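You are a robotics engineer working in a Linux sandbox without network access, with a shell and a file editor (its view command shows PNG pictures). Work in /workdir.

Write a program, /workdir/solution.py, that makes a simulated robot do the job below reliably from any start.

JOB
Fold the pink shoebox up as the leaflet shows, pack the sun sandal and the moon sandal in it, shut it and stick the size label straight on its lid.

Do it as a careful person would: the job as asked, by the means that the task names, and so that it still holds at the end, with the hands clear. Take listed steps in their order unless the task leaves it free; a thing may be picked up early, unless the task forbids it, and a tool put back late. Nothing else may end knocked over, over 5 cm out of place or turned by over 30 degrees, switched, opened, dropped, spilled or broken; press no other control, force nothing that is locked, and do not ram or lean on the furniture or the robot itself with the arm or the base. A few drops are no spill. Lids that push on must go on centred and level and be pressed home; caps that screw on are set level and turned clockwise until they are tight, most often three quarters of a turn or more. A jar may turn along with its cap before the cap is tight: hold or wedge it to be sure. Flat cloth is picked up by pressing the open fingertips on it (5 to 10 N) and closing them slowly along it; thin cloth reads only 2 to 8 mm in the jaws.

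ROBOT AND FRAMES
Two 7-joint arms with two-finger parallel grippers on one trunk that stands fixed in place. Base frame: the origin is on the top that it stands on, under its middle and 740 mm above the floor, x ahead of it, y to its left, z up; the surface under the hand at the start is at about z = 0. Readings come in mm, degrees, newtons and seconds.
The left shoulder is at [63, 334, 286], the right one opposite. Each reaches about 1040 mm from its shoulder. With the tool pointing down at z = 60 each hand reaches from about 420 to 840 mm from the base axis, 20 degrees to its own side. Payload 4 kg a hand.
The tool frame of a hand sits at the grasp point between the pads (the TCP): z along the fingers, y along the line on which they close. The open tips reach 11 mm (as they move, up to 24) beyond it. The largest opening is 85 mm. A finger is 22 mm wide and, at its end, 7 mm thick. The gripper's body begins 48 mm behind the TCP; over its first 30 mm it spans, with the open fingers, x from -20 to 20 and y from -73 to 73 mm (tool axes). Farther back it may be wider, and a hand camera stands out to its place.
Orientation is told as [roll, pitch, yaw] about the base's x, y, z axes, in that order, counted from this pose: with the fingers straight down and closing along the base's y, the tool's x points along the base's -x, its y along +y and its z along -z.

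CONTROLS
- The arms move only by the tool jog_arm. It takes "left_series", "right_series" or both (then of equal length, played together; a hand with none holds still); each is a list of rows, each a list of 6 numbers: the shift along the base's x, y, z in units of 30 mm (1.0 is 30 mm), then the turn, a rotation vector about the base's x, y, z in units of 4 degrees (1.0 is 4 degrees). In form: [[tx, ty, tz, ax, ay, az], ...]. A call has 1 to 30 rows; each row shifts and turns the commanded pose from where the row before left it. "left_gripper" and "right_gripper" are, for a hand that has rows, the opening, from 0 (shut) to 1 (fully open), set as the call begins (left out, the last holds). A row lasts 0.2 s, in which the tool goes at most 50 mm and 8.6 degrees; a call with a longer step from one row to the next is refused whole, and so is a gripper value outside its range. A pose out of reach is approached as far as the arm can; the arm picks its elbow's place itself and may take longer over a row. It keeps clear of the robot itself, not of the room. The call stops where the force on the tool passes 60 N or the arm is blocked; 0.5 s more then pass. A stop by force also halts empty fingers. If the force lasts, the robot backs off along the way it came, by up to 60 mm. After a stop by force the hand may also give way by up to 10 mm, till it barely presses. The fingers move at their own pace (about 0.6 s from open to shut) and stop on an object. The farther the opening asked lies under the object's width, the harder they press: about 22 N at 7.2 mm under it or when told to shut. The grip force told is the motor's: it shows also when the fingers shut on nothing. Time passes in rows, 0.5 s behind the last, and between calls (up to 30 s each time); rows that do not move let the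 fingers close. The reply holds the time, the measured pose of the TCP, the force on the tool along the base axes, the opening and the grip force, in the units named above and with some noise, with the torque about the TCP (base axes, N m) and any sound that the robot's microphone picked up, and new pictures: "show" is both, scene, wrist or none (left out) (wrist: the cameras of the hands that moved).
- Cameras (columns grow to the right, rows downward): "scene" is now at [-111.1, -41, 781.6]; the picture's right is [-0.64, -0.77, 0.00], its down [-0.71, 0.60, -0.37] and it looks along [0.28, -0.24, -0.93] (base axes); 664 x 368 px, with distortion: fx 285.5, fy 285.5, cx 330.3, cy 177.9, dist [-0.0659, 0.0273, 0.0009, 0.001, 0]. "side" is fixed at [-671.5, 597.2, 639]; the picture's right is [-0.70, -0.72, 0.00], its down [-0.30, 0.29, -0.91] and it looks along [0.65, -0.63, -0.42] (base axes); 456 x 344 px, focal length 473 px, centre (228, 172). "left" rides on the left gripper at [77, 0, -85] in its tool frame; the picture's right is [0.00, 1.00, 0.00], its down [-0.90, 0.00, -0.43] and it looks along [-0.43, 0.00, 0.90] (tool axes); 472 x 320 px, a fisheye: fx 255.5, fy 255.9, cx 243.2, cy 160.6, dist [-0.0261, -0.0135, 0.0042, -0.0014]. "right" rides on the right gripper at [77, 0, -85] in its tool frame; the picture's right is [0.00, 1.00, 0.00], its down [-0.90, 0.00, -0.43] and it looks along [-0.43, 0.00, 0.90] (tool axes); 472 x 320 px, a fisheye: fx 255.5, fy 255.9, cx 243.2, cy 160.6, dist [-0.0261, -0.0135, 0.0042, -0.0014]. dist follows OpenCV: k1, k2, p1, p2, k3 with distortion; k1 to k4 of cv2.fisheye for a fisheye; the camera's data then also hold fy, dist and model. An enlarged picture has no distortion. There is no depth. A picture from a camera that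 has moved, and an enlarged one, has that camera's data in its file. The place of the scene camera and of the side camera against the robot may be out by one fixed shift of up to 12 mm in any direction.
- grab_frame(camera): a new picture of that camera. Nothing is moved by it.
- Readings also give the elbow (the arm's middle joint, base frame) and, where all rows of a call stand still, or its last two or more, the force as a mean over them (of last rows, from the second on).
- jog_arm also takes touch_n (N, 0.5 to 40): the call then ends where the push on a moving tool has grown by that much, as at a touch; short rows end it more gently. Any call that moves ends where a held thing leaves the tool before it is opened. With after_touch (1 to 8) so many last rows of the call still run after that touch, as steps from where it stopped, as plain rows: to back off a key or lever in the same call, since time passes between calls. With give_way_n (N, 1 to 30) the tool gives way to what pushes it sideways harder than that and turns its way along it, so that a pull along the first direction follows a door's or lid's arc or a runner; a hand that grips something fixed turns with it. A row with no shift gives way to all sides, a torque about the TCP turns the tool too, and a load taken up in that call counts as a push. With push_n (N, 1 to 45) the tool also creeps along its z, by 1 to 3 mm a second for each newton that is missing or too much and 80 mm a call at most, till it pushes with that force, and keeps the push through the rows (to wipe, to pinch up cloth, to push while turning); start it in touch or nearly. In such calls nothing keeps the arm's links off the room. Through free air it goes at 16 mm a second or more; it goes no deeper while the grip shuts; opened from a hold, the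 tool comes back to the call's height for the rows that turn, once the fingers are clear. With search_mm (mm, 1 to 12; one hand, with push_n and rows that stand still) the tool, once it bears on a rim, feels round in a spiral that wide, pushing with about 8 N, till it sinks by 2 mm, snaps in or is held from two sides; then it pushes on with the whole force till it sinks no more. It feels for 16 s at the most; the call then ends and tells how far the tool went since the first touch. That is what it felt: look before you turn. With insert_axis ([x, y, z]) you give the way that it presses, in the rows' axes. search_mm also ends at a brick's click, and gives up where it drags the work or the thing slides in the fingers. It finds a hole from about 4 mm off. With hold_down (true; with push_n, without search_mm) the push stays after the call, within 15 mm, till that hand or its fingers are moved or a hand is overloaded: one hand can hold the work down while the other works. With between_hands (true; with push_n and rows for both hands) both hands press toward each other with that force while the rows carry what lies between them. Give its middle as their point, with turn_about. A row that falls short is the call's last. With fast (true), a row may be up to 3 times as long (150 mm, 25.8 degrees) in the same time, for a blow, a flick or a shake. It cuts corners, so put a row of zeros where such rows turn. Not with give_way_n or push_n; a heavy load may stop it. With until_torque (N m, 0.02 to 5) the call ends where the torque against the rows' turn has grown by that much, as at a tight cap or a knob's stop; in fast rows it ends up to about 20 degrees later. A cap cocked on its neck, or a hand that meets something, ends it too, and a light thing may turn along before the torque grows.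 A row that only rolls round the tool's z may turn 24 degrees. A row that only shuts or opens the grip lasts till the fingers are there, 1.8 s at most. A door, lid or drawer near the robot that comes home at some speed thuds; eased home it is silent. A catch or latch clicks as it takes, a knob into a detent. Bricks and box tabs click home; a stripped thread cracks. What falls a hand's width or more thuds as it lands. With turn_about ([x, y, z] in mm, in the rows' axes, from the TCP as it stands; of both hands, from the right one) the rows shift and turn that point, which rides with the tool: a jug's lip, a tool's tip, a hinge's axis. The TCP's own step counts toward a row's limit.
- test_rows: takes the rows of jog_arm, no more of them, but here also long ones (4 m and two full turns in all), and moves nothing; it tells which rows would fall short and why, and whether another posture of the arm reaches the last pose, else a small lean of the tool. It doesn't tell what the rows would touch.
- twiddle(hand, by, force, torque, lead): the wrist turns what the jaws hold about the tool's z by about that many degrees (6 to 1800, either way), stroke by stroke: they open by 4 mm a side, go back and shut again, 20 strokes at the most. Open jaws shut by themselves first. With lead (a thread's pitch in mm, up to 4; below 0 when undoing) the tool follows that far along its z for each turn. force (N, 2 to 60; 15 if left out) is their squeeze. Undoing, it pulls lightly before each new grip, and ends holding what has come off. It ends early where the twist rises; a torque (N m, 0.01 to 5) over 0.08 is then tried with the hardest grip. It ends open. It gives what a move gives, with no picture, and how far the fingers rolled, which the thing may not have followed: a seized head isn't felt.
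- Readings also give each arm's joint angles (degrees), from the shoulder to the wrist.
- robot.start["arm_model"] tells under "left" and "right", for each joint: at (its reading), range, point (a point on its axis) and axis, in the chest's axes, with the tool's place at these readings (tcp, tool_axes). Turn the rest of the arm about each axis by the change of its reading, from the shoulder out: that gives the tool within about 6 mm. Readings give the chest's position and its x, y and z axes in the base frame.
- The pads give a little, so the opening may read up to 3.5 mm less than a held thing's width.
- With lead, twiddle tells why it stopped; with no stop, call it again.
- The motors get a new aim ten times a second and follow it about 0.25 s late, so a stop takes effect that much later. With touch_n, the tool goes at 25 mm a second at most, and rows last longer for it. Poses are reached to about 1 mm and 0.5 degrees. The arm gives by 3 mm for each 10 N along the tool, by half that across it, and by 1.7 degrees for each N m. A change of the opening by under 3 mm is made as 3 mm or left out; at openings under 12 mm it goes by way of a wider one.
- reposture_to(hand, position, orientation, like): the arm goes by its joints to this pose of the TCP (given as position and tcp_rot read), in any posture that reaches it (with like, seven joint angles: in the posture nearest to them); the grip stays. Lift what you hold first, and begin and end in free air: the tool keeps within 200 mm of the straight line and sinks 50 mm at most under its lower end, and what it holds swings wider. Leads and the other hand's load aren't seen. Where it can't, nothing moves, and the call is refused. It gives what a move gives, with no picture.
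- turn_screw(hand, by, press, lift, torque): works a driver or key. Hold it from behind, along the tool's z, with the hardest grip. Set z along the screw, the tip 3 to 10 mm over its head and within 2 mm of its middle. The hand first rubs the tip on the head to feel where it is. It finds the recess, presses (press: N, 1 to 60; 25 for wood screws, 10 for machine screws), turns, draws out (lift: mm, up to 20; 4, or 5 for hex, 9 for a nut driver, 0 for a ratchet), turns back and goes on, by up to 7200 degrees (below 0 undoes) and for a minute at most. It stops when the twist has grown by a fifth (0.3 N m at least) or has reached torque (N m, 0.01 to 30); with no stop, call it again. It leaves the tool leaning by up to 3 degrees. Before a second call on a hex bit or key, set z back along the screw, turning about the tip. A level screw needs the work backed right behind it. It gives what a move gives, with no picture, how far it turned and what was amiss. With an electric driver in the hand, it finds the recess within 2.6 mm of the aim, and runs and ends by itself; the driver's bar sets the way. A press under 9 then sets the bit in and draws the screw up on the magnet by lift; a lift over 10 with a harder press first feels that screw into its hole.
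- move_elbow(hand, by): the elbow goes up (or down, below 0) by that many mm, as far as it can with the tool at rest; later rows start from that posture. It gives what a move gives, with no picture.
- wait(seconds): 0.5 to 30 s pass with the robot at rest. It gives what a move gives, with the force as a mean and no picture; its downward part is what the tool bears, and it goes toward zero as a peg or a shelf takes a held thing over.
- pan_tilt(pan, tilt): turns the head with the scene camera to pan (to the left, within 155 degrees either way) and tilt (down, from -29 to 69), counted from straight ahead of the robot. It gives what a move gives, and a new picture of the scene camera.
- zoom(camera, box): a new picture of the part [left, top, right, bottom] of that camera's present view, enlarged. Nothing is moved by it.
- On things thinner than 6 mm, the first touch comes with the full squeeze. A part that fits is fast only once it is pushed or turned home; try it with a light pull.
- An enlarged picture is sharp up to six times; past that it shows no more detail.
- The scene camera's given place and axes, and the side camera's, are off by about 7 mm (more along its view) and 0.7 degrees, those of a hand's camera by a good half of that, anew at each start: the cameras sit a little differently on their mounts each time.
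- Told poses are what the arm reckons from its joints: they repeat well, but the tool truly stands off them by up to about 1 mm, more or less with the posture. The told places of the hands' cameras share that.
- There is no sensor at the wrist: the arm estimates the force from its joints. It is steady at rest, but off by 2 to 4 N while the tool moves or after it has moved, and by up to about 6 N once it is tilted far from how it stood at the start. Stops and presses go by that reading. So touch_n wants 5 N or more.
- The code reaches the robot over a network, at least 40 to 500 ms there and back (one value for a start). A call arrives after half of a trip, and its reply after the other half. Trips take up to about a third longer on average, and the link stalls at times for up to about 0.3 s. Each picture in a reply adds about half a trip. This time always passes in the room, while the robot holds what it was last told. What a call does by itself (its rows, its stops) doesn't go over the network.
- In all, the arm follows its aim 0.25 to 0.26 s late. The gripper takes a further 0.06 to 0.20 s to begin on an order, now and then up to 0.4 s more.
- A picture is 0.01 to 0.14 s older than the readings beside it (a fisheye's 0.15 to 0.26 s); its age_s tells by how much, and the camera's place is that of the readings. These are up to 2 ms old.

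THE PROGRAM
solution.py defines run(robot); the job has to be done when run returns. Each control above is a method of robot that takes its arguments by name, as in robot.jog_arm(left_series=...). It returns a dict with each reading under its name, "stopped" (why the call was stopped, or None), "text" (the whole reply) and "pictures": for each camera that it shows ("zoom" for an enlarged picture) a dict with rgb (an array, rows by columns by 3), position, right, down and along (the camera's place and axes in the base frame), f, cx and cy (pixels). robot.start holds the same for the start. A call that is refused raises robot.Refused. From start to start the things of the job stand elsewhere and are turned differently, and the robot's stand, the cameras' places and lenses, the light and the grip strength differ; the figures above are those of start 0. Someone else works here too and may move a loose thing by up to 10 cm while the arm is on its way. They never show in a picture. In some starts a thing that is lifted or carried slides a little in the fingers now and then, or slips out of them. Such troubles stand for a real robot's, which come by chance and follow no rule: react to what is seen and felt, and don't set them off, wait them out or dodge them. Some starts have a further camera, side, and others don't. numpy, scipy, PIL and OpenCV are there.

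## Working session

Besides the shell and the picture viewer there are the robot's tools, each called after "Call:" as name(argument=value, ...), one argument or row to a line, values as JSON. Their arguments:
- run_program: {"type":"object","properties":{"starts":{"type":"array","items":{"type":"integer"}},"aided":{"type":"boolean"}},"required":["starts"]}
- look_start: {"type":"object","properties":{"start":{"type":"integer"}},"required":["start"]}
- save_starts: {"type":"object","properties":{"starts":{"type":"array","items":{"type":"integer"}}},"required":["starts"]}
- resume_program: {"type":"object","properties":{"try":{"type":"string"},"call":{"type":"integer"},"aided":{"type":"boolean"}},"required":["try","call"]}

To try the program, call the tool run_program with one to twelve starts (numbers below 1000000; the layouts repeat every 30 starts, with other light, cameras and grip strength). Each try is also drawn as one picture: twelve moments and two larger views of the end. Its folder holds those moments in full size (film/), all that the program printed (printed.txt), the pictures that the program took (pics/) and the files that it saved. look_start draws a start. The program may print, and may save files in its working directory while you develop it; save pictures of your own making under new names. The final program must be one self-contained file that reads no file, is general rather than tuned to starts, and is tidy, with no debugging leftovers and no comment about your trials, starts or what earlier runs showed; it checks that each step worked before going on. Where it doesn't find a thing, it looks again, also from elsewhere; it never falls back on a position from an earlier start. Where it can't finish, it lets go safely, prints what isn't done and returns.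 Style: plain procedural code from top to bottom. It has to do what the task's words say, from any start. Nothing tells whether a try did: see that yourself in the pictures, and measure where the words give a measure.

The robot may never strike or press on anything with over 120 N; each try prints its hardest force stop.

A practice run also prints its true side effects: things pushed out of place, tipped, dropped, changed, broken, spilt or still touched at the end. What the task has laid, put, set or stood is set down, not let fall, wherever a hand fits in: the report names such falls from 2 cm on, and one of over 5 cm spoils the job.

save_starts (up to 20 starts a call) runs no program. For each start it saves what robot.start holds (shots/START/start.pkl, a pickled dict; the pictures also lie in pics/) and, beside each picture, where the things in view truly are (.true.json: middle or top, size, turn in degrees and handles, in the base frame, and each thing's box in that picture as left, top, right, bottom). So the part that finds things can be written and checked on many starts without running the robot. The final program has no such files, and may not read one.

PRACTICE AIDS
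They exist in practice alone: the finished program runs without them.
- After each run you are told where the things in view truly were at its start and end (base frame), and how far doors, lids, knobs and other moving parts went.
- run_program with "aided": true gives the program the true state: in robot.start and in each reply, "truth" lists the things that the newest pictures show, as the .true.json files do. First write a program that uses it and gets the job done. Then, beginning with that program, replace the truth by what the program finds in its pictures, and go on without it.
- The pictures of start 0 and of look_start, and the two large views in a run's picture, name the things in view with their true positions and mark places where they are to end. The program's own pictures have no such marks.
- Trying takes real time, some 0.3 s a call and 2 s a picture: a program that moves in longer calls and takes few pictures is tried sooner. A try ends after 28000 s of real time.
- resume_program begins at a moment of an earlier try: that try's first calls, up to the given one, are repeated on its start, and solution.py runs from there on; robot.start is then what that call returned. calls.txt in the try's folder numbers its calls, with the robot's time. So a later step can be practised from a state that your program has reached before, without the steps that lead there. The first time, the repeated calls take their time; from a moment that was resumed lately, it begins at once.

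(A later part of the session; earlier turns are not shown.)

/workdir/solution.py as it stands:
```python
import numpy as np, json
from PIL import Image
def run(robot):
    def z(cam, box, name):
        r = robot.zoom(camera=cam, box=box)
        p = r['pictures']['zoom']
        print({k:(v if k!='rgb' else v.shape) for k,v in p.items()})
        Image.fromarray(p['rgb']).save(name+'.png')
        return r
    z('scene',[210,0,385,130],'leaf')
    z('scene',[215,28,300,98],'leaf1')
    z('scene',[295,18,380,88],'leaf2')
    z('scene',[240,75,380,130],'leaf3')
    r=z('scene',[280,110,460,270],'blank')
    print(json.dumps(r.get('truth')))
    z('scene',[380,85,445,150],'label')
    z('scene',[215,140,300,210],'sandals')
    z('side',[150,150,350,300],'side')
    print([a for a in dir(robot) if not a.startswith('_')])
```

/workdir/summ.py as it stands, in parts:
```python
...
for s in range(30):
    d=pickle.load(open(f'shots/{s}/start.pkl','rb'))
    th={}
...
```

View /workdir/pics/a.png

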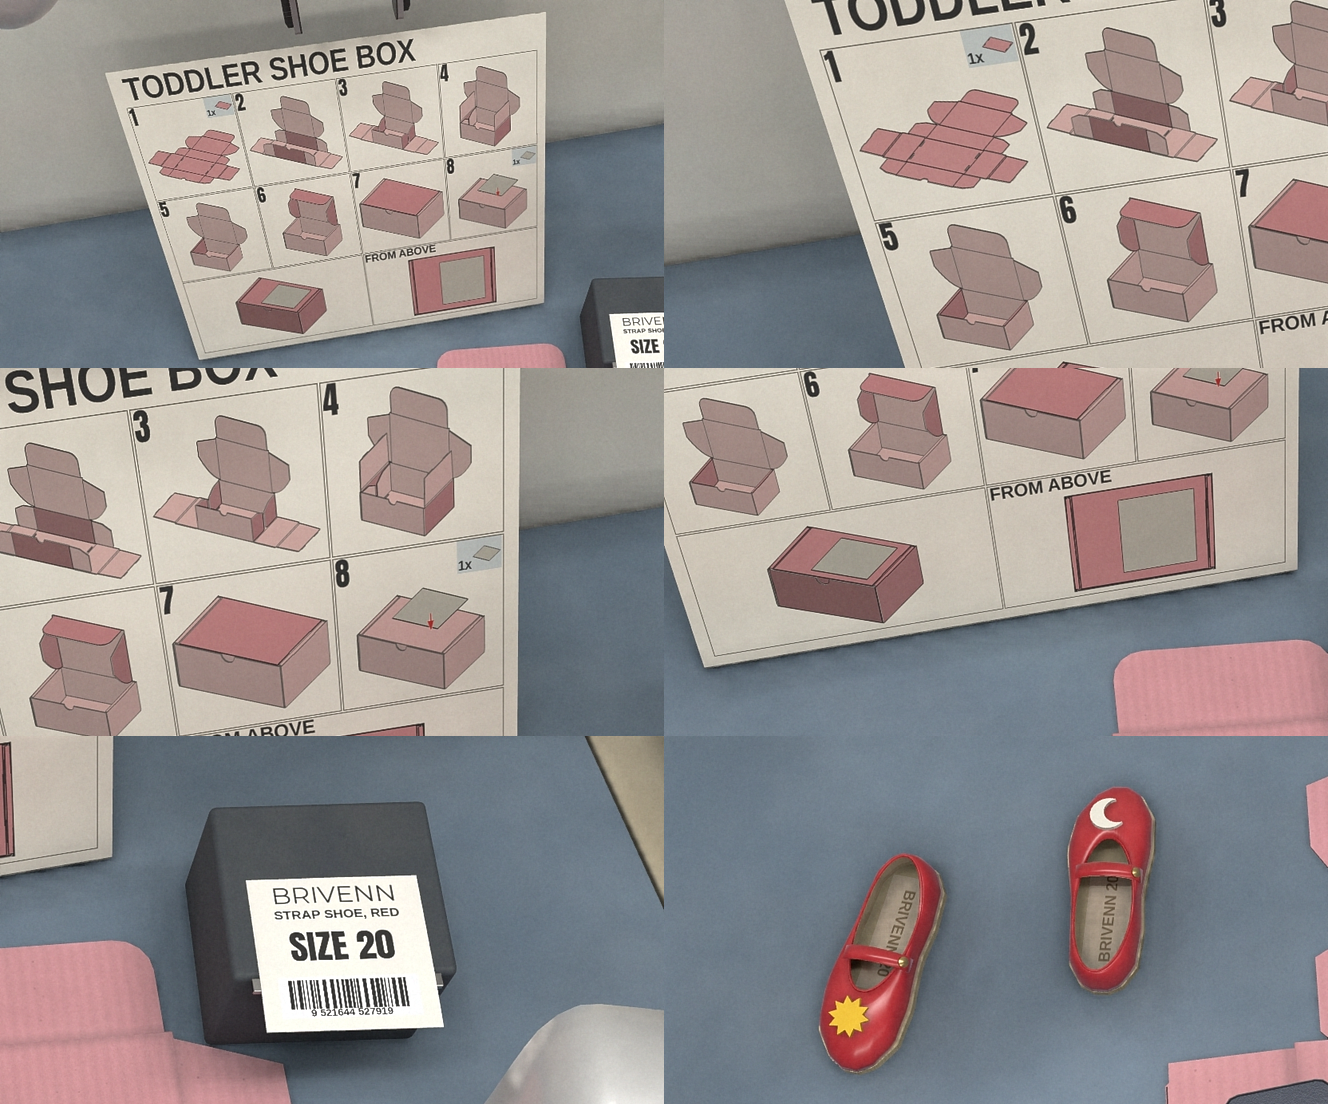

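```bash
cd /workdir/runs/003_start4; python3 -c "
from PIL import Image
import numpy as np
a=Image.open('blank.png').resize((1328,740),Image.LANCZOS); b=Image.open('side.png').resize((912,688),Image.LANCZOS)
c=Image.new('RGB',(1328,740+688)); c.paste(a,(0,0)); c.paste(b,(0,740)); c.save('/workdir/pics/a.png')"; cat calls.txt; cd /workdir; python3 - <<'E'
import json,glob,numpy as np
# part geometry in box frame
acc={}
for s in range(30):
    th={}
    for f in glob.glob(f'shots/{s}/pics/*.true.json'):
        for t in json.load(open(f))['things']: th[t['name']]=t
    b=th['pink shoebox']; c=np.array(b['centre'][:2]); a=np.radians(b['yaw'])
    R=np.array([[np.cos(a),np.sin(a)],[-np.sin(a),np.cos(a)]])
    for n,t in th.items():
        if 'pivot' in t:
            h=t.get('handles',[[np.nan]*3])[0]
            acc.setdefault(n,[]).append(np.r_[R@(np.array(t['centre'][:2])-c),R@(np.array(t['pivot'][:2])-c),t['pivot'][2],R@np.array(t['axis'][:2]),R@(np.array(h[:2])-c),t['shut_open']])
np.set_printoptions(precision=1,suppress=True,linewidth=200)
for n in sorted(acc): print(n,len(acc[n]),np.mean(acc[n],0))
E
```

```text
1 0.1 s zoom
2 0.6 s zoom
3 1.1 s zoom
4 1.6 s zoom
5 2.1 s zoom
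6 2.6 s zoom
7 3.1 s zoom
8 3.5 s zoom
pink shoebox back wall 23 [-0.2 94.1 -0.3 60.1  1.   1.   0.   nan  nan 90.   0. ]
pink shoebox front wall 8 [  0.1 -93.6  -0.2 -60.    1.   -1.    0.    nan   nan  90.    0. ]
pink shoebox left back ear 10 [-113.    92.5  -86.3   94.5    1.    -0.     1.  -134.1   88.3   90.     0. ]
pink shoebox left front ear 4 [-112.9  -92.5  -86.1  -94.5    1.     0.     1.  -134.1  -88.4   90.     0. ]
pink shoebox left inner wall 5 [-195.1   -0.5 -161.1   -0.3    1.    -0.     1.  -220.6   -0.6   90.     0. ]
pink shoebox left lid wing 21 [-106.   188.1  -80.2  186.2    1.    -0.     1.  -132.1  200.1   90.     0. ]
pink shoebox left outer wall 5 [-122.9   -0.2  -88.5   -0.2    1.    -0.     1.     nan    nan   90.     0. ]
pink shoebox left wall top 4 [-159.1   -0.3 -156.5   -0.6    1.    -0.     1.     nan    nan   90.     0. ]
pink shoebox lid 20 [ -0.1 187.   -0.2 128.1   1.    1.    0.    nan   nan  90.    0. ]
pink shoebox right back ear 28 [112.5  92.6  85.7  94.6   1.    0.   -1.  133.7  88.7  90.    0. ]
pink shoebox right front ear 18 [112.7 -92.4  85.9 -94.3   1.   -0.   -1.  133.9 -88.4  90.    0. ]
pink shoebox right inner wall 23 [194.4   0.2 161.    0.3   1.   -0.   -1.  220.3   0.2  90.    0. ]
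pink shoebox right lid wing 24 [105.7 188.1  79.8 186.2   1.    0.   -1.  131.9 200.2  90.    0. ]
pink shoebox right outer wall 24 [122.4   0.1  88.2   0.3   1.    0.   -1.    nan   nan  90.    0. ]
pink shoebox right wall top 24 [158.7   0.2 156.2   0.2   1.    0.   -1.    nan   nan  90.    0. ]
pink shoebox tuck flap 20 [  0.  276.7   0.1 245.7   1.    1.   -0.    0.1 299.9  90.    0. ]
```

View /workdir/pics/a.png

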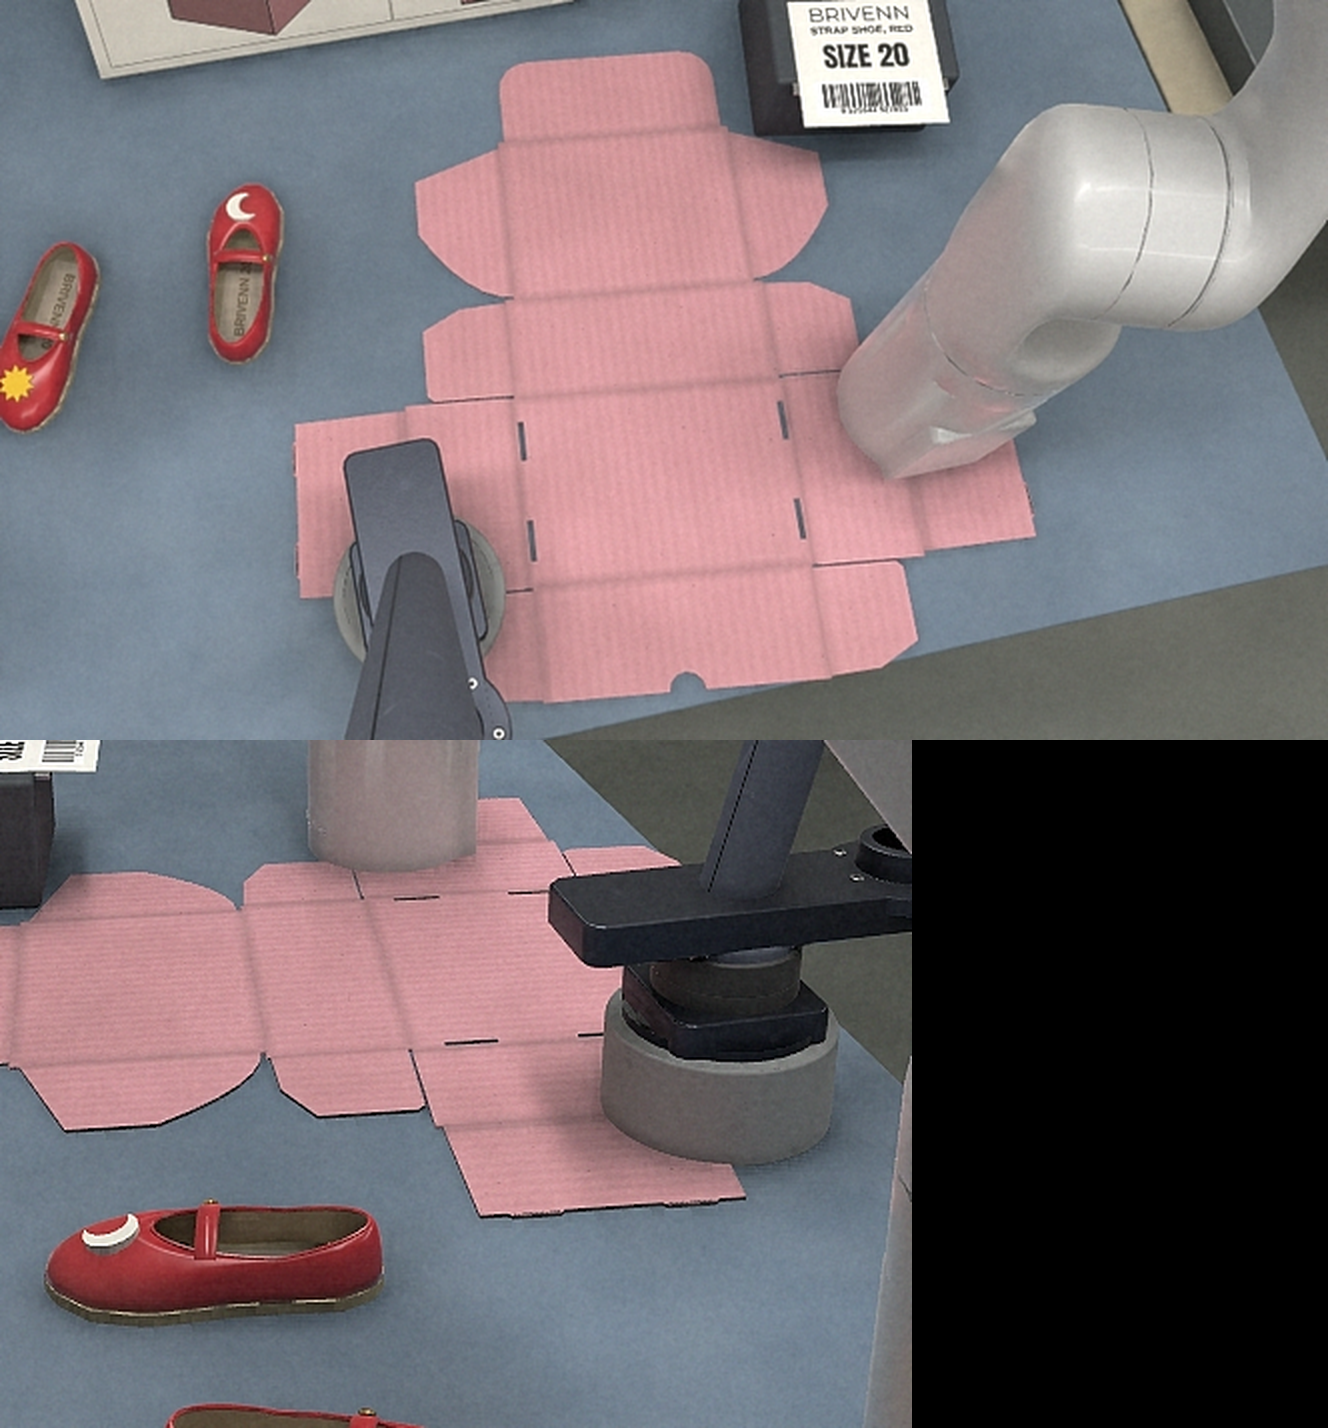

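View /workdir/runs/003_start4/film.png

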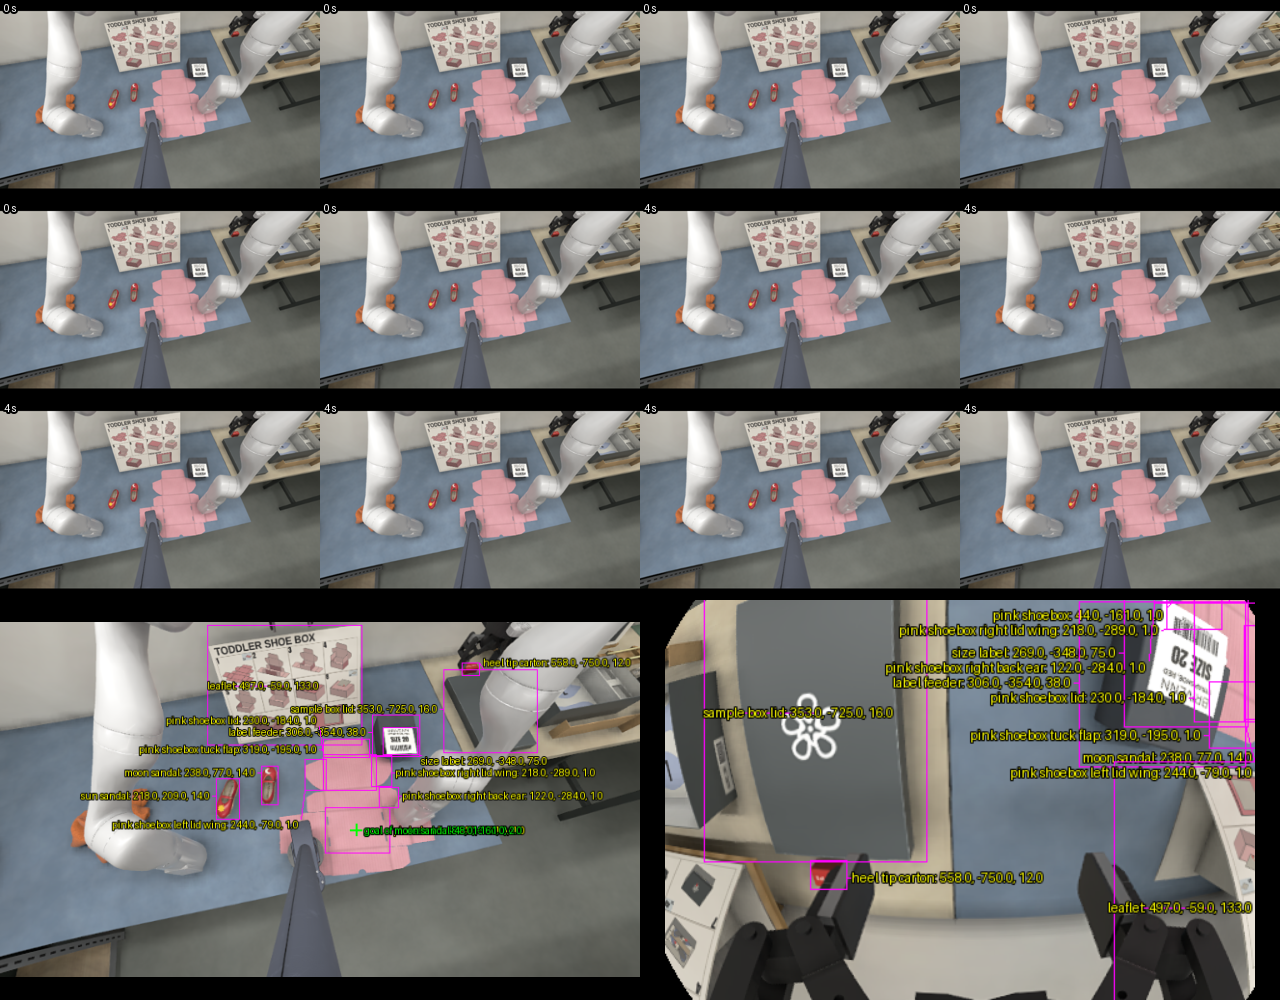

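```bash
cd /workdir; mkdir -p dev
cat > dev/base.py <<'E'
import json, time
import numpy as np
import cv2
from PIL import Image
from scipy.spatial.transform import Rotation as Rot
np.set_printoptions(precision=1, suppress=True, linewidth=200)
R0 = np.diag([-1., 1., -1.])
S = {}
def rz(a): return Rot.from_euler('z', a, degrees=True).as_matrix()
def rot(axis, a):
    axis = np.array(axis, float)
    return Rot.from_rotvec(axis/np.linalg.norm(axis)*np.radians(a)).as_matrix()
def meas(h):
    r = S['r']
    return np.array(r[h+'_position'], float), Rot.from_euler('xyz', r[h+'_tcp_rot'], degrees=True).as_matrix() @ R0
def take(r):
    if 'left_position' in r: S['r'] = r
    if r.get('truth'):
        tr = r['truth']
        S['seen'] = [t['name'] for t in tr]
        for t in tr: S['T'][t['name'].replace('pink shoebox ', '')] = t
    return r
def init(robot):
    S['robot'] = robot; S['T'] = {}
    take(robot.start)
    if 'r' not in S: take(robot.wait(seconds=0.5))
    S['cmd'] = {h: meas(h) for h in ('left', 'right')}
def rows_for(a, b, n):
    d = (b[0]-a[0])/30/n
    w = np.degrees(Rot.from_matrix(b[1] @ a[1].T).as_rotvec())/4/n
    return [list(map(float, np.r_[d, w]))]*n
def nrows(a, b, step, turn):
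    return max(1, int(np.ceil(max(np.linalg.norm(b[0]-a[0])/step, np.degrees(Rot.from_matrix(b[1] @ a[1].T).magnitude())/turn))))
def go(paths, step=40, turn=8, grip=None, **kw):
    """paths: {hand: [pose,...]}"""
    rows = {h: [] for h in paths}
    cur = {h: S['cmd'][h] for h in paths}
    for i in range(max(len(p) for p in paths.values())):
        nx = {h: paths[h][min(i, len(paths[h])-1)] for h in paths}
        nx = {h: (np.array(p[0], float), p[1]) for h, p in nx.items()}
        n = max(nrows(cur[h], nx[h], step, turn) for h in paths)
        for h in paths: rows[h] += rows_for(cur[h], nx[h], n)
        cur = nx
    N = len(next(iter(rows.values())))
    for k in range(0, N, 30):
        a = {h+'_series': rows[h][k:k+30] for h in paths}
        if grip and k == 0:
            for h in grip: a[h+'_gripper'] = grip[h]/85
        r = take(S['robot'].jog_arm(**a, **kw))
        if r['stopped']:
            print('STOP', r['stopped'])
            for h in paths: S['cmd'][h] = meas(h)
            return r
    S['cmd'].update(cur)
    return r
def mv(h, p, R=None, g=None, **kw):
    return go({h: [(p, S['cmd'][h][1] if R is None else R)]}, grip=None if g is None else {h: g}, **kw)
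def st(h):
    r = S['r']
    return f"t{r['t']} {h[0]} p{np.array(r[h+'_position'])} err{meas(h)[0]-S['cmd'][h][0]} F{np.array(r[h+'_contact_force'])} o{r[h+'_opening']}"
def box():
    t = S['T']['pink shoebox']
    return np.array([t['centre'][0], t['centre'][1], 0.]), t['yaw']
SHORT = {'front wall':'F','back wall':'B','left front ear':'lfe','right front ear':'rfe','left back ear':'lbe','right back ear':'rbe','left outer wall':'lo','left wall top':'lt','left inner wall':'li','right outer wall':'ro','right wall top':'rt','right inner wall':'ri','lid':'lid','left lid wing':'lw','right lid wing':'rw','tuck flap':'tk'}
def angles():
    T = S['T']; b = T.get('pink shoebox', {})
    return f"box{b.get('centre')} y{b.get('yaw')} t{b.get('tilt')} " + ' '.join(f"{s}{'=' if 'pink shoebox '+n in S['seen'] else '?'}{T[n]['now']:.0f}" for n, s in SHORT.items() if n in T and abs(T[n]['now']) > 0.4)
def snap(cam, name, box=None):
    r = take(S['robot'].zoom(camera=cam, box=box) if box else S['robot'].grab_frame(camera=cam))
    p = r['pictures']['zoom' if box else cam]
    Image.fromarray(p['rgb']).save(name+'.png')
    return p
E
cat > dev/e1.py <<'E'
def run(robot):
    init(robot)
    c, yaw = box(); B = rz(yaw)
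    P = lambda u, v, z: c + B @ np.array([u, v, z], float)
    h = 'left'
    r = mv(h, [380, -100, 320], g=50); print(r['text'])
    r = mv(h, P(0, 170, 60)); print(st(h), r[h+'_joint angles'])
    r = mv(h, P(0, 170, 10), touch_n=6); print(st(h), r['text'])
    p = meas(h)[0]
    r = mv(h, p); print(st(h))
    r = mv(h, p); print(st(h))
    for i in range(3):
        p = p + [15, 0, 0]
        r = mv(h, p, step=5); print(st(h), angles())
    snap('scene', 'a'); print(angles())
    r = mv(h, p, rz(15) @ R0, turn=3); print(st(h), angles())
    snap('scene', 'b'); print(angles())
    r = mv(h, p+[0, 0, 80]); print(st(h), angles())
    snap('left', 'c'); print(angles())
    print(robot.test_rows(left_series=[[0, -20, 0, 0, 0, 0]]))
E
cat dev/base.py dev/e1.py > solution.py; pip list 2>/dev/null | head -40; which gcc g++ cc
```

```text
which: no gcc in (/usr/local/sbin:/usr/local/bin:/usr/sbin:/usr/bin:/sbin:/bin)
which: no g++ in (/usr/local/sbin:/usr/local/bin:/usr/sbin:/usr/bin:/sbin:/bin)
which: no cc in (/usr/local/sbin:/usr/local/bin:/usr/sbin:/usr/bin:/sbin:/bin)
```

Call:
run_program(
  starts=[4],
  aided=true,
)

```text
start 4: the program ran to its end; ended at 18 s after 14 calls; force stops 0; side effects: none; picture: runs/004_start4/film.png
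truly, at the start (base frame, mm): pink shoebox middle [44.0, -161.0, 1.0], turned -97.0 degrees; sun sandal middle [218.0, 209.0, 14.0], turned 67.0 degrees; pink shoebox inside top [48.0, -161.0, 2.0], turned -97.0 degrees; moon sandal middle [238.0, 77.0, 14.0], turned -104.0 degrees; size label middle [269.0, -348.0, 75.0], turned -100.0 degrees; leaflet middle [497.0, -59.0, 133.0], turned -91.0 degrees; sample box lid middle [353.0, -725.0, 16.0], turned 0.0 degrees; label feeder middle [306.0, -354.0, 38.0], turned -100.0 degrees; heel tip carton middle [558.0, -750.0, 12.0], turned -180.0 degrees; pink shoebox right lid wing middle [218.0, -289.0, 1.0], turned to 0.0 degrees (shut 90.0, open 0.0); pink shoebox tuck flap middle [319.0, -195.0, 1.0], turned to -0.0 degrees (shut 90.0, open 0.0); pink shoebox left lid wing middle [244.0, -79.0, 1.0], turned to 0.0 degrees (shut 90.0, open 0.0); pink shoebox right back ear middle [122.0, -284.0, 1.0], turned to 0.0 degrees (shut 90.0, open 0.0); pink shoebox lid middle [230.0, -184.0, 1.0], turned to -0.0 degrees (shut 90.0, open 0.0)
truly, at the end (base frame, mm): pink shoebox middle [44.0, -161.0, 1.0], turned -97.0 degrees; sun sandal middle [218.0, 209.0, 14.0], turned 67.0 degrees; pink shoebox inside top [48.0, -161.0, 2.0], turned -97.0 degrees; moon sandal middle [238.0, 77.0, 14.0], turned -104.0 degrees; size label middle [269.0, -348.0, 75.0], turned -100.0 degrees; pink shoebox lid middle [230.0, -184.0, 1.0], turned to 0.0 degrees (shut 90.0, open 0.0); pink shoebox tuck flap middle [319.0, -195.0, 1.0], turned to 0.0 degrees (shut 90.0, open 0.0); pink shoebox left lid wing middle [244.0, -79.0, 1.0], turned to 0.1 degrees (shut 90.0, open 0.0); pink shoebox right lid wing middle [218.0, -289.0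, 1.0], turned to 0.1 degrees (shut 90.0, open 0.0); pink shoebox back wall middle [138.0, -172.0, 1.0], turned to -0.0 degrees (shut 90.0, open 0.0); pink shoebox left back ear middle [150.0, -60.0, 1.0], turned to 0.0 degrees (shut 90.0, open 0.0); label feeder middle [306.0, -354.0, 38.0], turned -100.0 degrees; pink shoebox right back ear middle [122.0, -284.0, 1.0], turned to 0.0 degrees (shut 90.0, open 0.0); leaflet middle [497.0, -59.0, 133.0], turned -91.0 degrees; pink shoebox left outer wall middle [60.0, -39.0, 1.0], turned to 0.0 degrees (shut 90.0, open 0.0); pink shoebox right outer wall middle [29.0, -282.0, 1.0], turned to 0.0 degrees (shut 90.0, open 0.0)
truly, parts that move: pink shoebox right lid wing turns from 90 (shut) to 0 (open) degrees: 0 at the start, 0 to 0.1 on the way, 0.1 at the end; pink shoebox tuck flap turns from 90 (shut) to 0 (open) degrees: -0 at the start, -0 to -0 on the way, 0 at the end; pink shoebox left lid wing turns from 90 (shut) to 0 (open) degrees: 0 at the start, 0 to 0.1 on the way, 0.1 at the end; pink shoebox right back ear turns from 90 (shut) to 0 (open) degrees: 0 at the start, 0 to 0 on the way, 0 at the end; pink shoebox lid turns from 90 (shut) to 0 (open) degrees: -0 at the start, -0 to -0 on the way, 0 at the end; pink shoebox left back ear turns from 90 (shut) to 0 (open) degrees: 0 at the start, 0 to 0 on the way, 0 at the end; pink shoebox back wall turns from 90 (shut) to 0 (open) degrees: -0 at the start, -0 to -0 on the way, -0 at the end; pink shoebox left outer wall turns from 90 (shut) to 0 (open) degrees: -0 at the start, -0 to -0 on the way, 0 at the end
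ink shoebox inside', 'top': [48.0, -161.0, 2.0], 'size': [137.0, 94.0], 'yaw': -97.0}, {'name': 'moon sandal', 'centre': [238.0, 77.0, 14.0], 'size': [49.0, 128.0, 28.0], 'yaw': -104.0, 'tilt': 0, 'foot_top_z': [0.0, 29.0]}, {'name': 'size label', 'centre': [269.0, -348.0, 75.0], 'size': [92.0, 92.0, 0.0], 'yaw': -100.0, 'tilt': 0, 'foot_top_z': [74.0, 76.0]}, {'name': 'pink shoebox lid', 'centre': [230.0, -184.0, 1.0], 'moves': 'turns', 'axis': [-0.12, -0.99, 0.0], 'pivot': [171.0, -177.0, 1.0], 'now': 0.0, 'shut_open': [90.0, 0.0]}, {'name': 'pink shoebox tuck flap', 'centre': [319.0, -195.0, 1.0], 'handles': [[342.0, -198.0, 1.0]], 'moves': 'turns', 'axis': [-0.12, -0.99, 0.0], 'pivot': [288.0, -191.0, 1.0], 'now': 0.0, 'shut_open': [90.0, 0.0]}, {'name': 'pink shoebox left lid wing', 'centre': [244.0, -79.0, 1.0], 'handles': [[259.0, -55.0, 1.0]], 'moves': 'turns', 'axis': [0.99, -0.12, 0.0], 'pivot': [239.0, -104.0, 1.0], 'now': 0.1, 'shut_open': [90.0, 0.0]}, {'name': 'pink shoebox right lid wing', 'centre': [218.0, -289.0, 1.0], 'handles': [[226.0, -316.0, 1.0]], 'moves': 'turns', 'axis': [-0.99, 0.12, 0.0], 'pivot': [219.0, -263.0, 1.0], 'now': 0.1, 'shut_open': [90.0, 0.0]}, {'name': 'pink shoebox back wall', 'centre': [138.0, -172.0, 1.0], 'moves': 'turns', 'axis': [-0.12, -0.99, 0.0], 'pivot': [104.0, -168.0, 1.0], 'now': -0.0, 'shut_open': [90.0, 0.0]}, {'name': 'pink shoebox left back ear', 'centre': [150.0, -60.0, 1.0], 'handles': [[149.0, -39.0, 1.0]], 'moves': 'turns', 'axis': [0.99, -0.12, 0.0], 'pivot': [149.0, -87.0, 1.0], 'now': 0.0, 'shut_open': [90.0, 0.0]}, {'name': 'label feeder', 'centre': [306.0, -354.0, 38.0], 'size': [120.0, 118.0, 75.0], 'yaw': -100.0, 'tilt': 0, 'foot_top_z': [0.0, 75.0]}, {'name': 'pink shoebox right back ear', 'centre': [122.0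, -284.0, 1.0], 'handles': [[115.0, -304.0, 1.0]], 'moves': 'turns', 'axis': [-0.99, 0.12, 0.0], 'pivot': [127.0, -258.0, 1.0], 'now': 0.0, 'shut_open': [90.0, 0.0]}, {'name': 'leaflet', 'centre': [497.0, -59.0, 133.0], 'size': [420.0, 193.0, 265.0], 'yaw': -91.0, 'tilt': 0, 'foot_top_z': [0.0, 265.0]}, {'name': 'pink shoebox left outer wall', 'centre': [60.0, -39.0, 1.0], 'moves': 'turns', 'axis': [0.99, -0.12, 0.0], 'pivot': [55.0, -73.0, 1.0], 'now': 0.0, 'shut_open': [90.0, 0.0]}, {'name': 'pink shoebox right outer wall', 'centre': [29.0, -282.0, 1.0], 'moves': 'turns', 'axis': [-0.99, 0.12, 0.0], 'pivot': [33.0, -248.0, 1.0], 'now': 0.0, 'shut_open': [90.0, 0.0]}], 'pictures': {}}
```

```bash
cd /workdir; cut -c1-420 runs/004_start4/printed.txt | grep -v -E '^(right_|chest|head)'
```

```text
t: 1.8
left_position: [379.2, -99.6, 320.5]
left_tcp_rot: [0.0, -0.1, 0.0]
left_contact_force: [-0.7, 0.6, -0.5]
left_torque: [-0.14, -0.23, -0.07]
left_opening: 50.3
left_grasp_force: 0.1
left_joint angles: [53.8, 31.6, 1.2, 60.9, -0.6, 87.4, 127.2]
left_elbow: [194.1, 155.0, 643.9]
left joints allow a turn about the tool's z of: [50.0, -340.0]
t4.1 l p[ 211.9 -182.2   60.2] err[-0.8 -0.5  0.2] F[-1.3  0.2  0.7] o50.3 [73.8, 45.6, 0.7, 86.4, -0.5, 48.0, 107.1]
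STOP stopped in row 2 (left hand): the force on the tool changed by as much as was asked; the commanded pose now lies on the row's line, as far along as the tool got
t6.9 l p[ 212.4 -181.7   23.3] err[0. 0. 0.] F[0.1 1.8 0.7] o50.3 t: 6.9
left_position: [212.4, -181.7, 23.3]
left_tcp_rot: [-0.1, 0.0, 0.0]
left_contact_force: [0.1, 1.8, 0.7]
left_torque: [-0.29, -0.01, -0.04]
left_opening: 50.3
left_grasp_force: 0.8
left_joint angles: [74.0, 49.1, 1.4, 87.6, -1.6, 43.3, 108.0]
left_elbow: [153.0, 26.0, 560.9]
left joints allow a turn about the tool's z of: [110.0, -220.0]
stopped in row 2 (left hand): the force on the tool changed by as much as was asked; the commanded pose now lies on the row's line, as far along as the tool got
t7.8 l p[ 212.4 -181.8   23.4] err[ 0.  -0.1  0.1] F[-0.2  1.5  0.6] o50.3
t8.8 l p[ 212.5 -181.8   23.4] err[ 0.1 -0.1  0.1] F[-0.2  1.6  0.5] o50.3
t10.2 l p[ 227.5 -181.3   23.1] err[ 0.1  0.4 -0.2] F[-1.2  0.7  0.1] o50.3 box[44.0, -161.0, 1.0] y-97.0 t0 
t11.6 l p[ 242.4 -182.2   23.1] err[ 0.  -0.5 -0.2] F[0.2 1.3 1.9] o50.3 box[44.0, -161.0, 1.0] y-97.0 t0 
t12.9 l p[ 257.4 -181.2   23.1] err[ 0.   0.5 -0.2] F[-2.6 -1.   0.3] o50.3 box[44.0, -161.0, 1.0] y-97.0 t0 
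box[44.0, -161.0, 1.0] y-97.0 t0 
t15.4 l p[ 257.7 -181.6   23.1] err[ 0.3  0.1 -0.2] F[-1.2  2.6 -0.4] o50.3 box[44.0, -161.0, 1.0] y-97.0 t0 
box[44.0, -161.0, 1.0] y-97.0 t0 
t17.0 l p[ 257.7 -181.   102.9] err[ 0.3  0.7 -0.4] F[-3.1  0.   1. ] o50.3 box[44.0, -161.0, 1.0] y-97.0 t0 
box[44.0, -161.0, 1.0] y-97.0 t0 
{'stopped': None, 'text': 'left hand would fall short: row 1 (row 1: joint 4 at its end (1 is at the shoulder); short by 412.0 mm and 0.0 degrees; no clear posture reaches the last pose from here)', 'left hand would fall short': 'row 1 (row 1: joint 4 at its end (1 is at the shoulder); short by 412.0 mm and 0.0 degrees; no clear posture reaches the last pose from here)', 'truth': [{'name': 'pink shoebox', 'centre': [
```

```bash
cd /workdir; cat >> dev/base.py <<'E'
def print(*a):
    with open('log.txt', 'a') as f: f.write(' '.join(str(x) for x in a)+'\n')
E
cat > last.sh <<'E'
#!/bin/bash
d=$(ls -d /workdir/runs/* | sort -V | tail -${1:-1}); for x in $d; do echo $x; cat $x/log.txt; tail -8 $x/printed.txt 2>/dev/null; done
E
chmod +x last.sh
cat > dev/e1.py <<'E'
def run(robot):
    init(robot)
    c, yaw = box(); B = rz(yaw)
    P = lambda u, v, z: c + B @ np.array([u, v, z], float)
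    h = 'left'
    r = mv(h, [380, -100, 320], g=50)
    r = mv(h, P(0, 170, 40)); print(st(h), r[h+'_joint angles'])
    for z in (24,23,22,21,20):
        r = mv(h, P(0, 170, z), step=5); print(st(h))
    p = P(0,170,20)
    for i in range(3):
        p = p + [15, 0, 0]
        r = mv(h, p, step=5); print(st(h), angles())
    r = mv(h, p, rz(15) @ R0, turn=3); print(st(h), angles())
    snap('scene', 'b'); print(angles())
    r = mv(h, p+[0, 0, 80]); print(st(h), angles())
    snap('left', 'c'); print(angles())
    snap('scene', 'd', [0,300,20,320])
E
cat dev/base.py dev/e1.py > solution.py
```

```text
(no output)
```

Call:
run_program(
  starts=[4],
  aided=true,
)

```text
start 4: the program ran to its end; ended at 18 s after 15 calls; force stops 0; side effects: none; picture: runs/005_start4/film.png
truly, at the start (base frame, mm): pink shoebox middle [44.0, -161.0, 1.0], turned -97.0 degrees; sun sandal middle [218.0, 209.0, 14.0], turned 67.0 degrees; pink shoebox inside top [48.0, -161.0, 2.0], turned -97.0 degrees; moon sandal middle [238.0, 77.0, 14.0], turned -104.0 degrees; size label middle [269.0, -348.0, 75.0], turned -100.0 degrees; leaflet middle [497.0, -59.0, 133.0], turned -91.0 degrees; sample box lid middle [353.0, -725.0, 16.0], turned 0.0 degrees; label feeder middle [306.0, -354.0, 38.0], turned -100.0 degrees; heel tip carton middle [558.0, -750.0, 12.0], turned -180.0 degrees; pink shoebox right lid wing middle [218.0, -289.0, 1.0], turned to 0.0 degrees (shut 90.0, open 0.0); pink shoebox tuck flap middle [319.0, -195.0, 1.0], turned to -0.0 degrees (shut 90.0, open 0.0); pink shoebox left lid wing middle [244.0, -79.0, 1.0], turned to 0.0 degrees (shut 90.0, open 0.0); pink shoebox right back ear middle [122.0, -284.0, 1.0], turned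 to 0.0 degrees (shut 90.0, open 0.0); pink shoebox lid middle [230.0, -184.0, 1.0], turned to -0.0 degrees (shut 90.0, open 0.0)
truly, at the end (base frame, mm): pink shoebox middle [66.0, -128.0, 1.0], turned -106.0 degrees; sun sandal middle [218.0, 209.0, 14.0], turned 67.0 degrees; pink shoebox inside top [70.0, -129.0, 2.0], turned -106.0 degrees; moon sandal middle [239.0, 77.0, 14.0], turned -104.0 degrees; size label middle [269.0, -348.0, 75.0], turned -100.0 degrees; pink shoebox lid middle [246.0, -179.0, 1.0], turned to 0.0 degrees (shut 90.0, open 0.0); pink shoebox tuck flap middle [332.0, -203.0, 1.0], turned to 0.1 degrees (shut 90.0, open 0.0); pink shoebox back wall middle [157.0, -154.0, 1.0], turned to -0.0 degrees (shut 90.0, open 0.0); pink shoebox left lid wing middle [276.0, -78.0, 1.0], turned to 0.1 degrees (shut 90.0, open 0.0); pink shoebox right lid wing middle [218.0, -281.0, 1.0], turned to 0.1 degrees (shut 90.0, open 0.0); pink shoebox left back ear middle [186.0, -45.0, 1.0], turned to 0.1 degrees (shut 90.0, open 0.0); pink shoebox right back ear middle [124.0, -262.0, 1.0], turned to 0.1 degrees (shut 90.0, open 0.0); label feeder middle [306.0, -354.0, 38.0], turned -100.0 degrees; pink shoebox left outer wall middle [99.0, -10.0, 1.0], turned to 0.0 degrees (shut 90.0, open 0.0); pink shoebox right outer wall middle [33.0, -246.0, 1.0], turned to -0.0 degrees (shut 90.0, open 0.0); leaflet middle [497.0, -59.0, 133.0], turned -91.0 degrees
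truly, parts that move: pink shoebox right lid wing turns from 90 (shut) to 0 (open) degrees: 0 at the start, 0 to 0.2 on the way, 0.1 at the end; pink shoebox tuck flap turns from 90 (shut) to 0 (open) degrees: -0 at the start, -0 to 0.1 on the way, 0.1 at the end; pink shoebox left lid wing turns from 90 (shut) to 0 (open) degrees: 0 at the start, 0 to 0.1 on the way, 0.1 at the end; pink shoebox right back ear turns from 90 (shut) to 0 (open) degrees: 0 at the start, 0 to 0.1 on the way, 0.1 at the end; pink shoebox lid turns from 90 (shut) to 0 (open) degrees: -0 at the start, -0 to -0 on the way, 0 at the end; pink shoebox left back ear turns from 90 (shut) to 0 (open) degrees: 0 at the start, 0 to 0.1 on the way, 0.1 at the end; pink shoebox back wall turns from 90 (shut) to 0 (open) degrees: -0 at the start, -0 to -0 on the way, -0 at the end; pink shoebox right outer wall turns from 90 (shut) to 0 (open) degrees: -0 at the start, -0 to -0 on the way, -0 at the end
```

```bash
cd /workdir; ./last.sh
```

```text
/workdir/runs/005_start4
t4.3 l p[ 211.7 -182.4   39.7] err[-1.  -0.7 -0.3] F[-0.4 -0.4  0.7] o50.3 [74.4, 47.5, 1.6, 87.0, -1.5, 45.5, 107.8]
t5.8 l p[ 211.6 -181.7   24.2] err[-1.1  0.   0.2] F[-1.4 -1.  -1. ] o50.3
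t6.8 l p[ 212.  -181.8   23.1] err[-0.7 -0.1  0.1] F[-1.   0.1  1. ] o50.3
t7.8 l p[ 212.1 -182.1   23. ] err[-0.6 -0.4  1. ] F[-1.   0.3  2.6] o50.3
t8.7 l p[ 212.1 -182.1   22.9] err[-0.6 -0.4  1.9] F[-1.1  1.1  5.1] o50.3
t9.6 l p[ 212.1 -182.3   22.8] err[-0.6 -0.6  2.8] F[-1.3  1.5  6.8] o50.8
t11.0 l p[ 224.7 -182.5   23. ] err[-3.  -0.8  3. ] F[-5.5  1.7  3.8] o50.8 box[49.0, -153.0, 1.0] y-99.0 t0 
t12.3 l p[ 239.7 -182.6   22.9] err[-3.  -0.9  2.9] F[-5.4  0.2  5.2] o50.8 box[59.0, -138.0, 1.0] y-103.0 t0 
t13.6 l p[ 254.2 -182.9   22.9] err[-3.5 -1.2  2.9] F[-5.7  1.3  4.9] o50.8 box[66.0, -128.0, 1.0] y-106.0 t0 
t15.4 l p[ 259.1 -182.2   23. ] err[ 1.4 -0.5  3. ] F[0.2 3.3 4.9] o50.8 box[66.0, -128.0, 1.0] y-106.0 t0 
box[66.0, -128.0, 1.0] y-106.0 t0 
t17.0 l p[ 257.5 -181.5   99.7] err[-0.2  0.2 -0.3] F[-2.8 -0.4  0.6] o50.3 box[66.0, -128.0, 1.0] y-106.0 t0 
box[66.0, -128.0, 1.0] y-106.0 t0 
```

```bash
cd /workdir; cat > dev/cam.py <<'E'
import numpy as np, cv2
def project(pic, pts):
    d = np.asarray(pts, float) - np.asarray(pic['position'])
    x, y, z = d @ np.asarray(pic['right']), d @ np.asarray(pic['down']), d @ np.asarray(pic['along'])
    ok = z > 1
    z = np.where(ok, z, 1.)
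    x, y = x/z, y/z
    r2 = x*x+y*y
    k = pic.get('dist')
    if pic.get('model') == 'fisheye':
        r = np.sqrt(r2)+1e-9; t = np.arctan(r)
        s = t*(1+k[0]*t**2+k[1]*t**4+k[2]*t**6+k[3]*t**8)/r
        x, y = x*s, y*s
    elif k is not None:
        ok &= r2 < 3
        s = 1+k[0]*r2+k[1]*r2**2+k[4]*r2**3
        x, y = x*s+2*k[2]*x*y+k[3]*(r2+2*x*x), y*s+k[2]*(r2+2*y*y)+2*k[3]*x*y
    u = np.where(ok, pic['f']*x+pic['cx'], -1e4); v = np.where(ok, pic.get('fy', pic['f'])*y+pic['cy'], -1e4)
    return np.stack([u, v], -1)
E
cat > dev/maps.py <<'E'
import pickle,json,glob,sys
sys.path.insert(0,'dev')
from cam import *
from PIL import Image
res=4.
xs=np.arange(1000,-400,-res); ys=np.arange(1000,-1000,-res)
G=np.stack(list(np.meshgrid(xs,ys,indexing='ij'))+[np.zeros((len(xs),len(ys)))],-1)
def px(p): return (int((1000-p[1])/res),int((1000-p[0])/res))
out=[]
for s in map(int,sys.argv[1:]):
    d=pickle.load(open(f'shots/{s}/start.pkl','rb'))
    im=np.zeros(G.shape,np.uint8)
    for c in ['side','left','right','scene']:
        p=d['pictures'][c]; uv=project(p,G).astype(np.float32)
        w=cv2.remap(p['rgb'],uv[...,0],uv[...,1],cv2.INTER_LINEAR)
        m=w.sum(2)>0; im[m]=w[m]
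    th={}
    for f in glob.glob(f'shots/{s}/pics/*.true.json'):
        for t in json.load(open(f))['things']: th[t['name']]=t
    for n,t in th.items():
        if 'size' in t and 'centre' in t:
            a=np.radians(t['yaw']);R=np.array([[np.cos(a),-np.sin(a)],[np.sin(a),np.cos(a)]])
            q=[px(np.array(t['centre'][:2])+R@(np.array(k)*t['size'][:2])/2) for k in [(1,1),(1,-1),(-1,-1),(-1,1)]]
            cv2.polylines(im,[np.array(q)],True,(255,255,0),1)
    for y in (330,-330):
        for r in (46,243,734): cv2.circle(im,px((60,y)),int(r/res),(0,255,0) if y>0 else (0,255,255),1)
    cv2.putText(im,str(s),(5,20),0,0.7,(255,255,255),2)
    out.append(im)
while len(out)%4: out.append(out[0]*0)
Image.fromarray(np.vstack([np.hstack(out[i:i+4]) for i in range(0,len(out),4)])).save('pics/a.png')
E
python3 dev/maps.py 0 2 7 22 1 5 11 21 26 15 25 10 3 9 19 20
```

```text
(no output)
```

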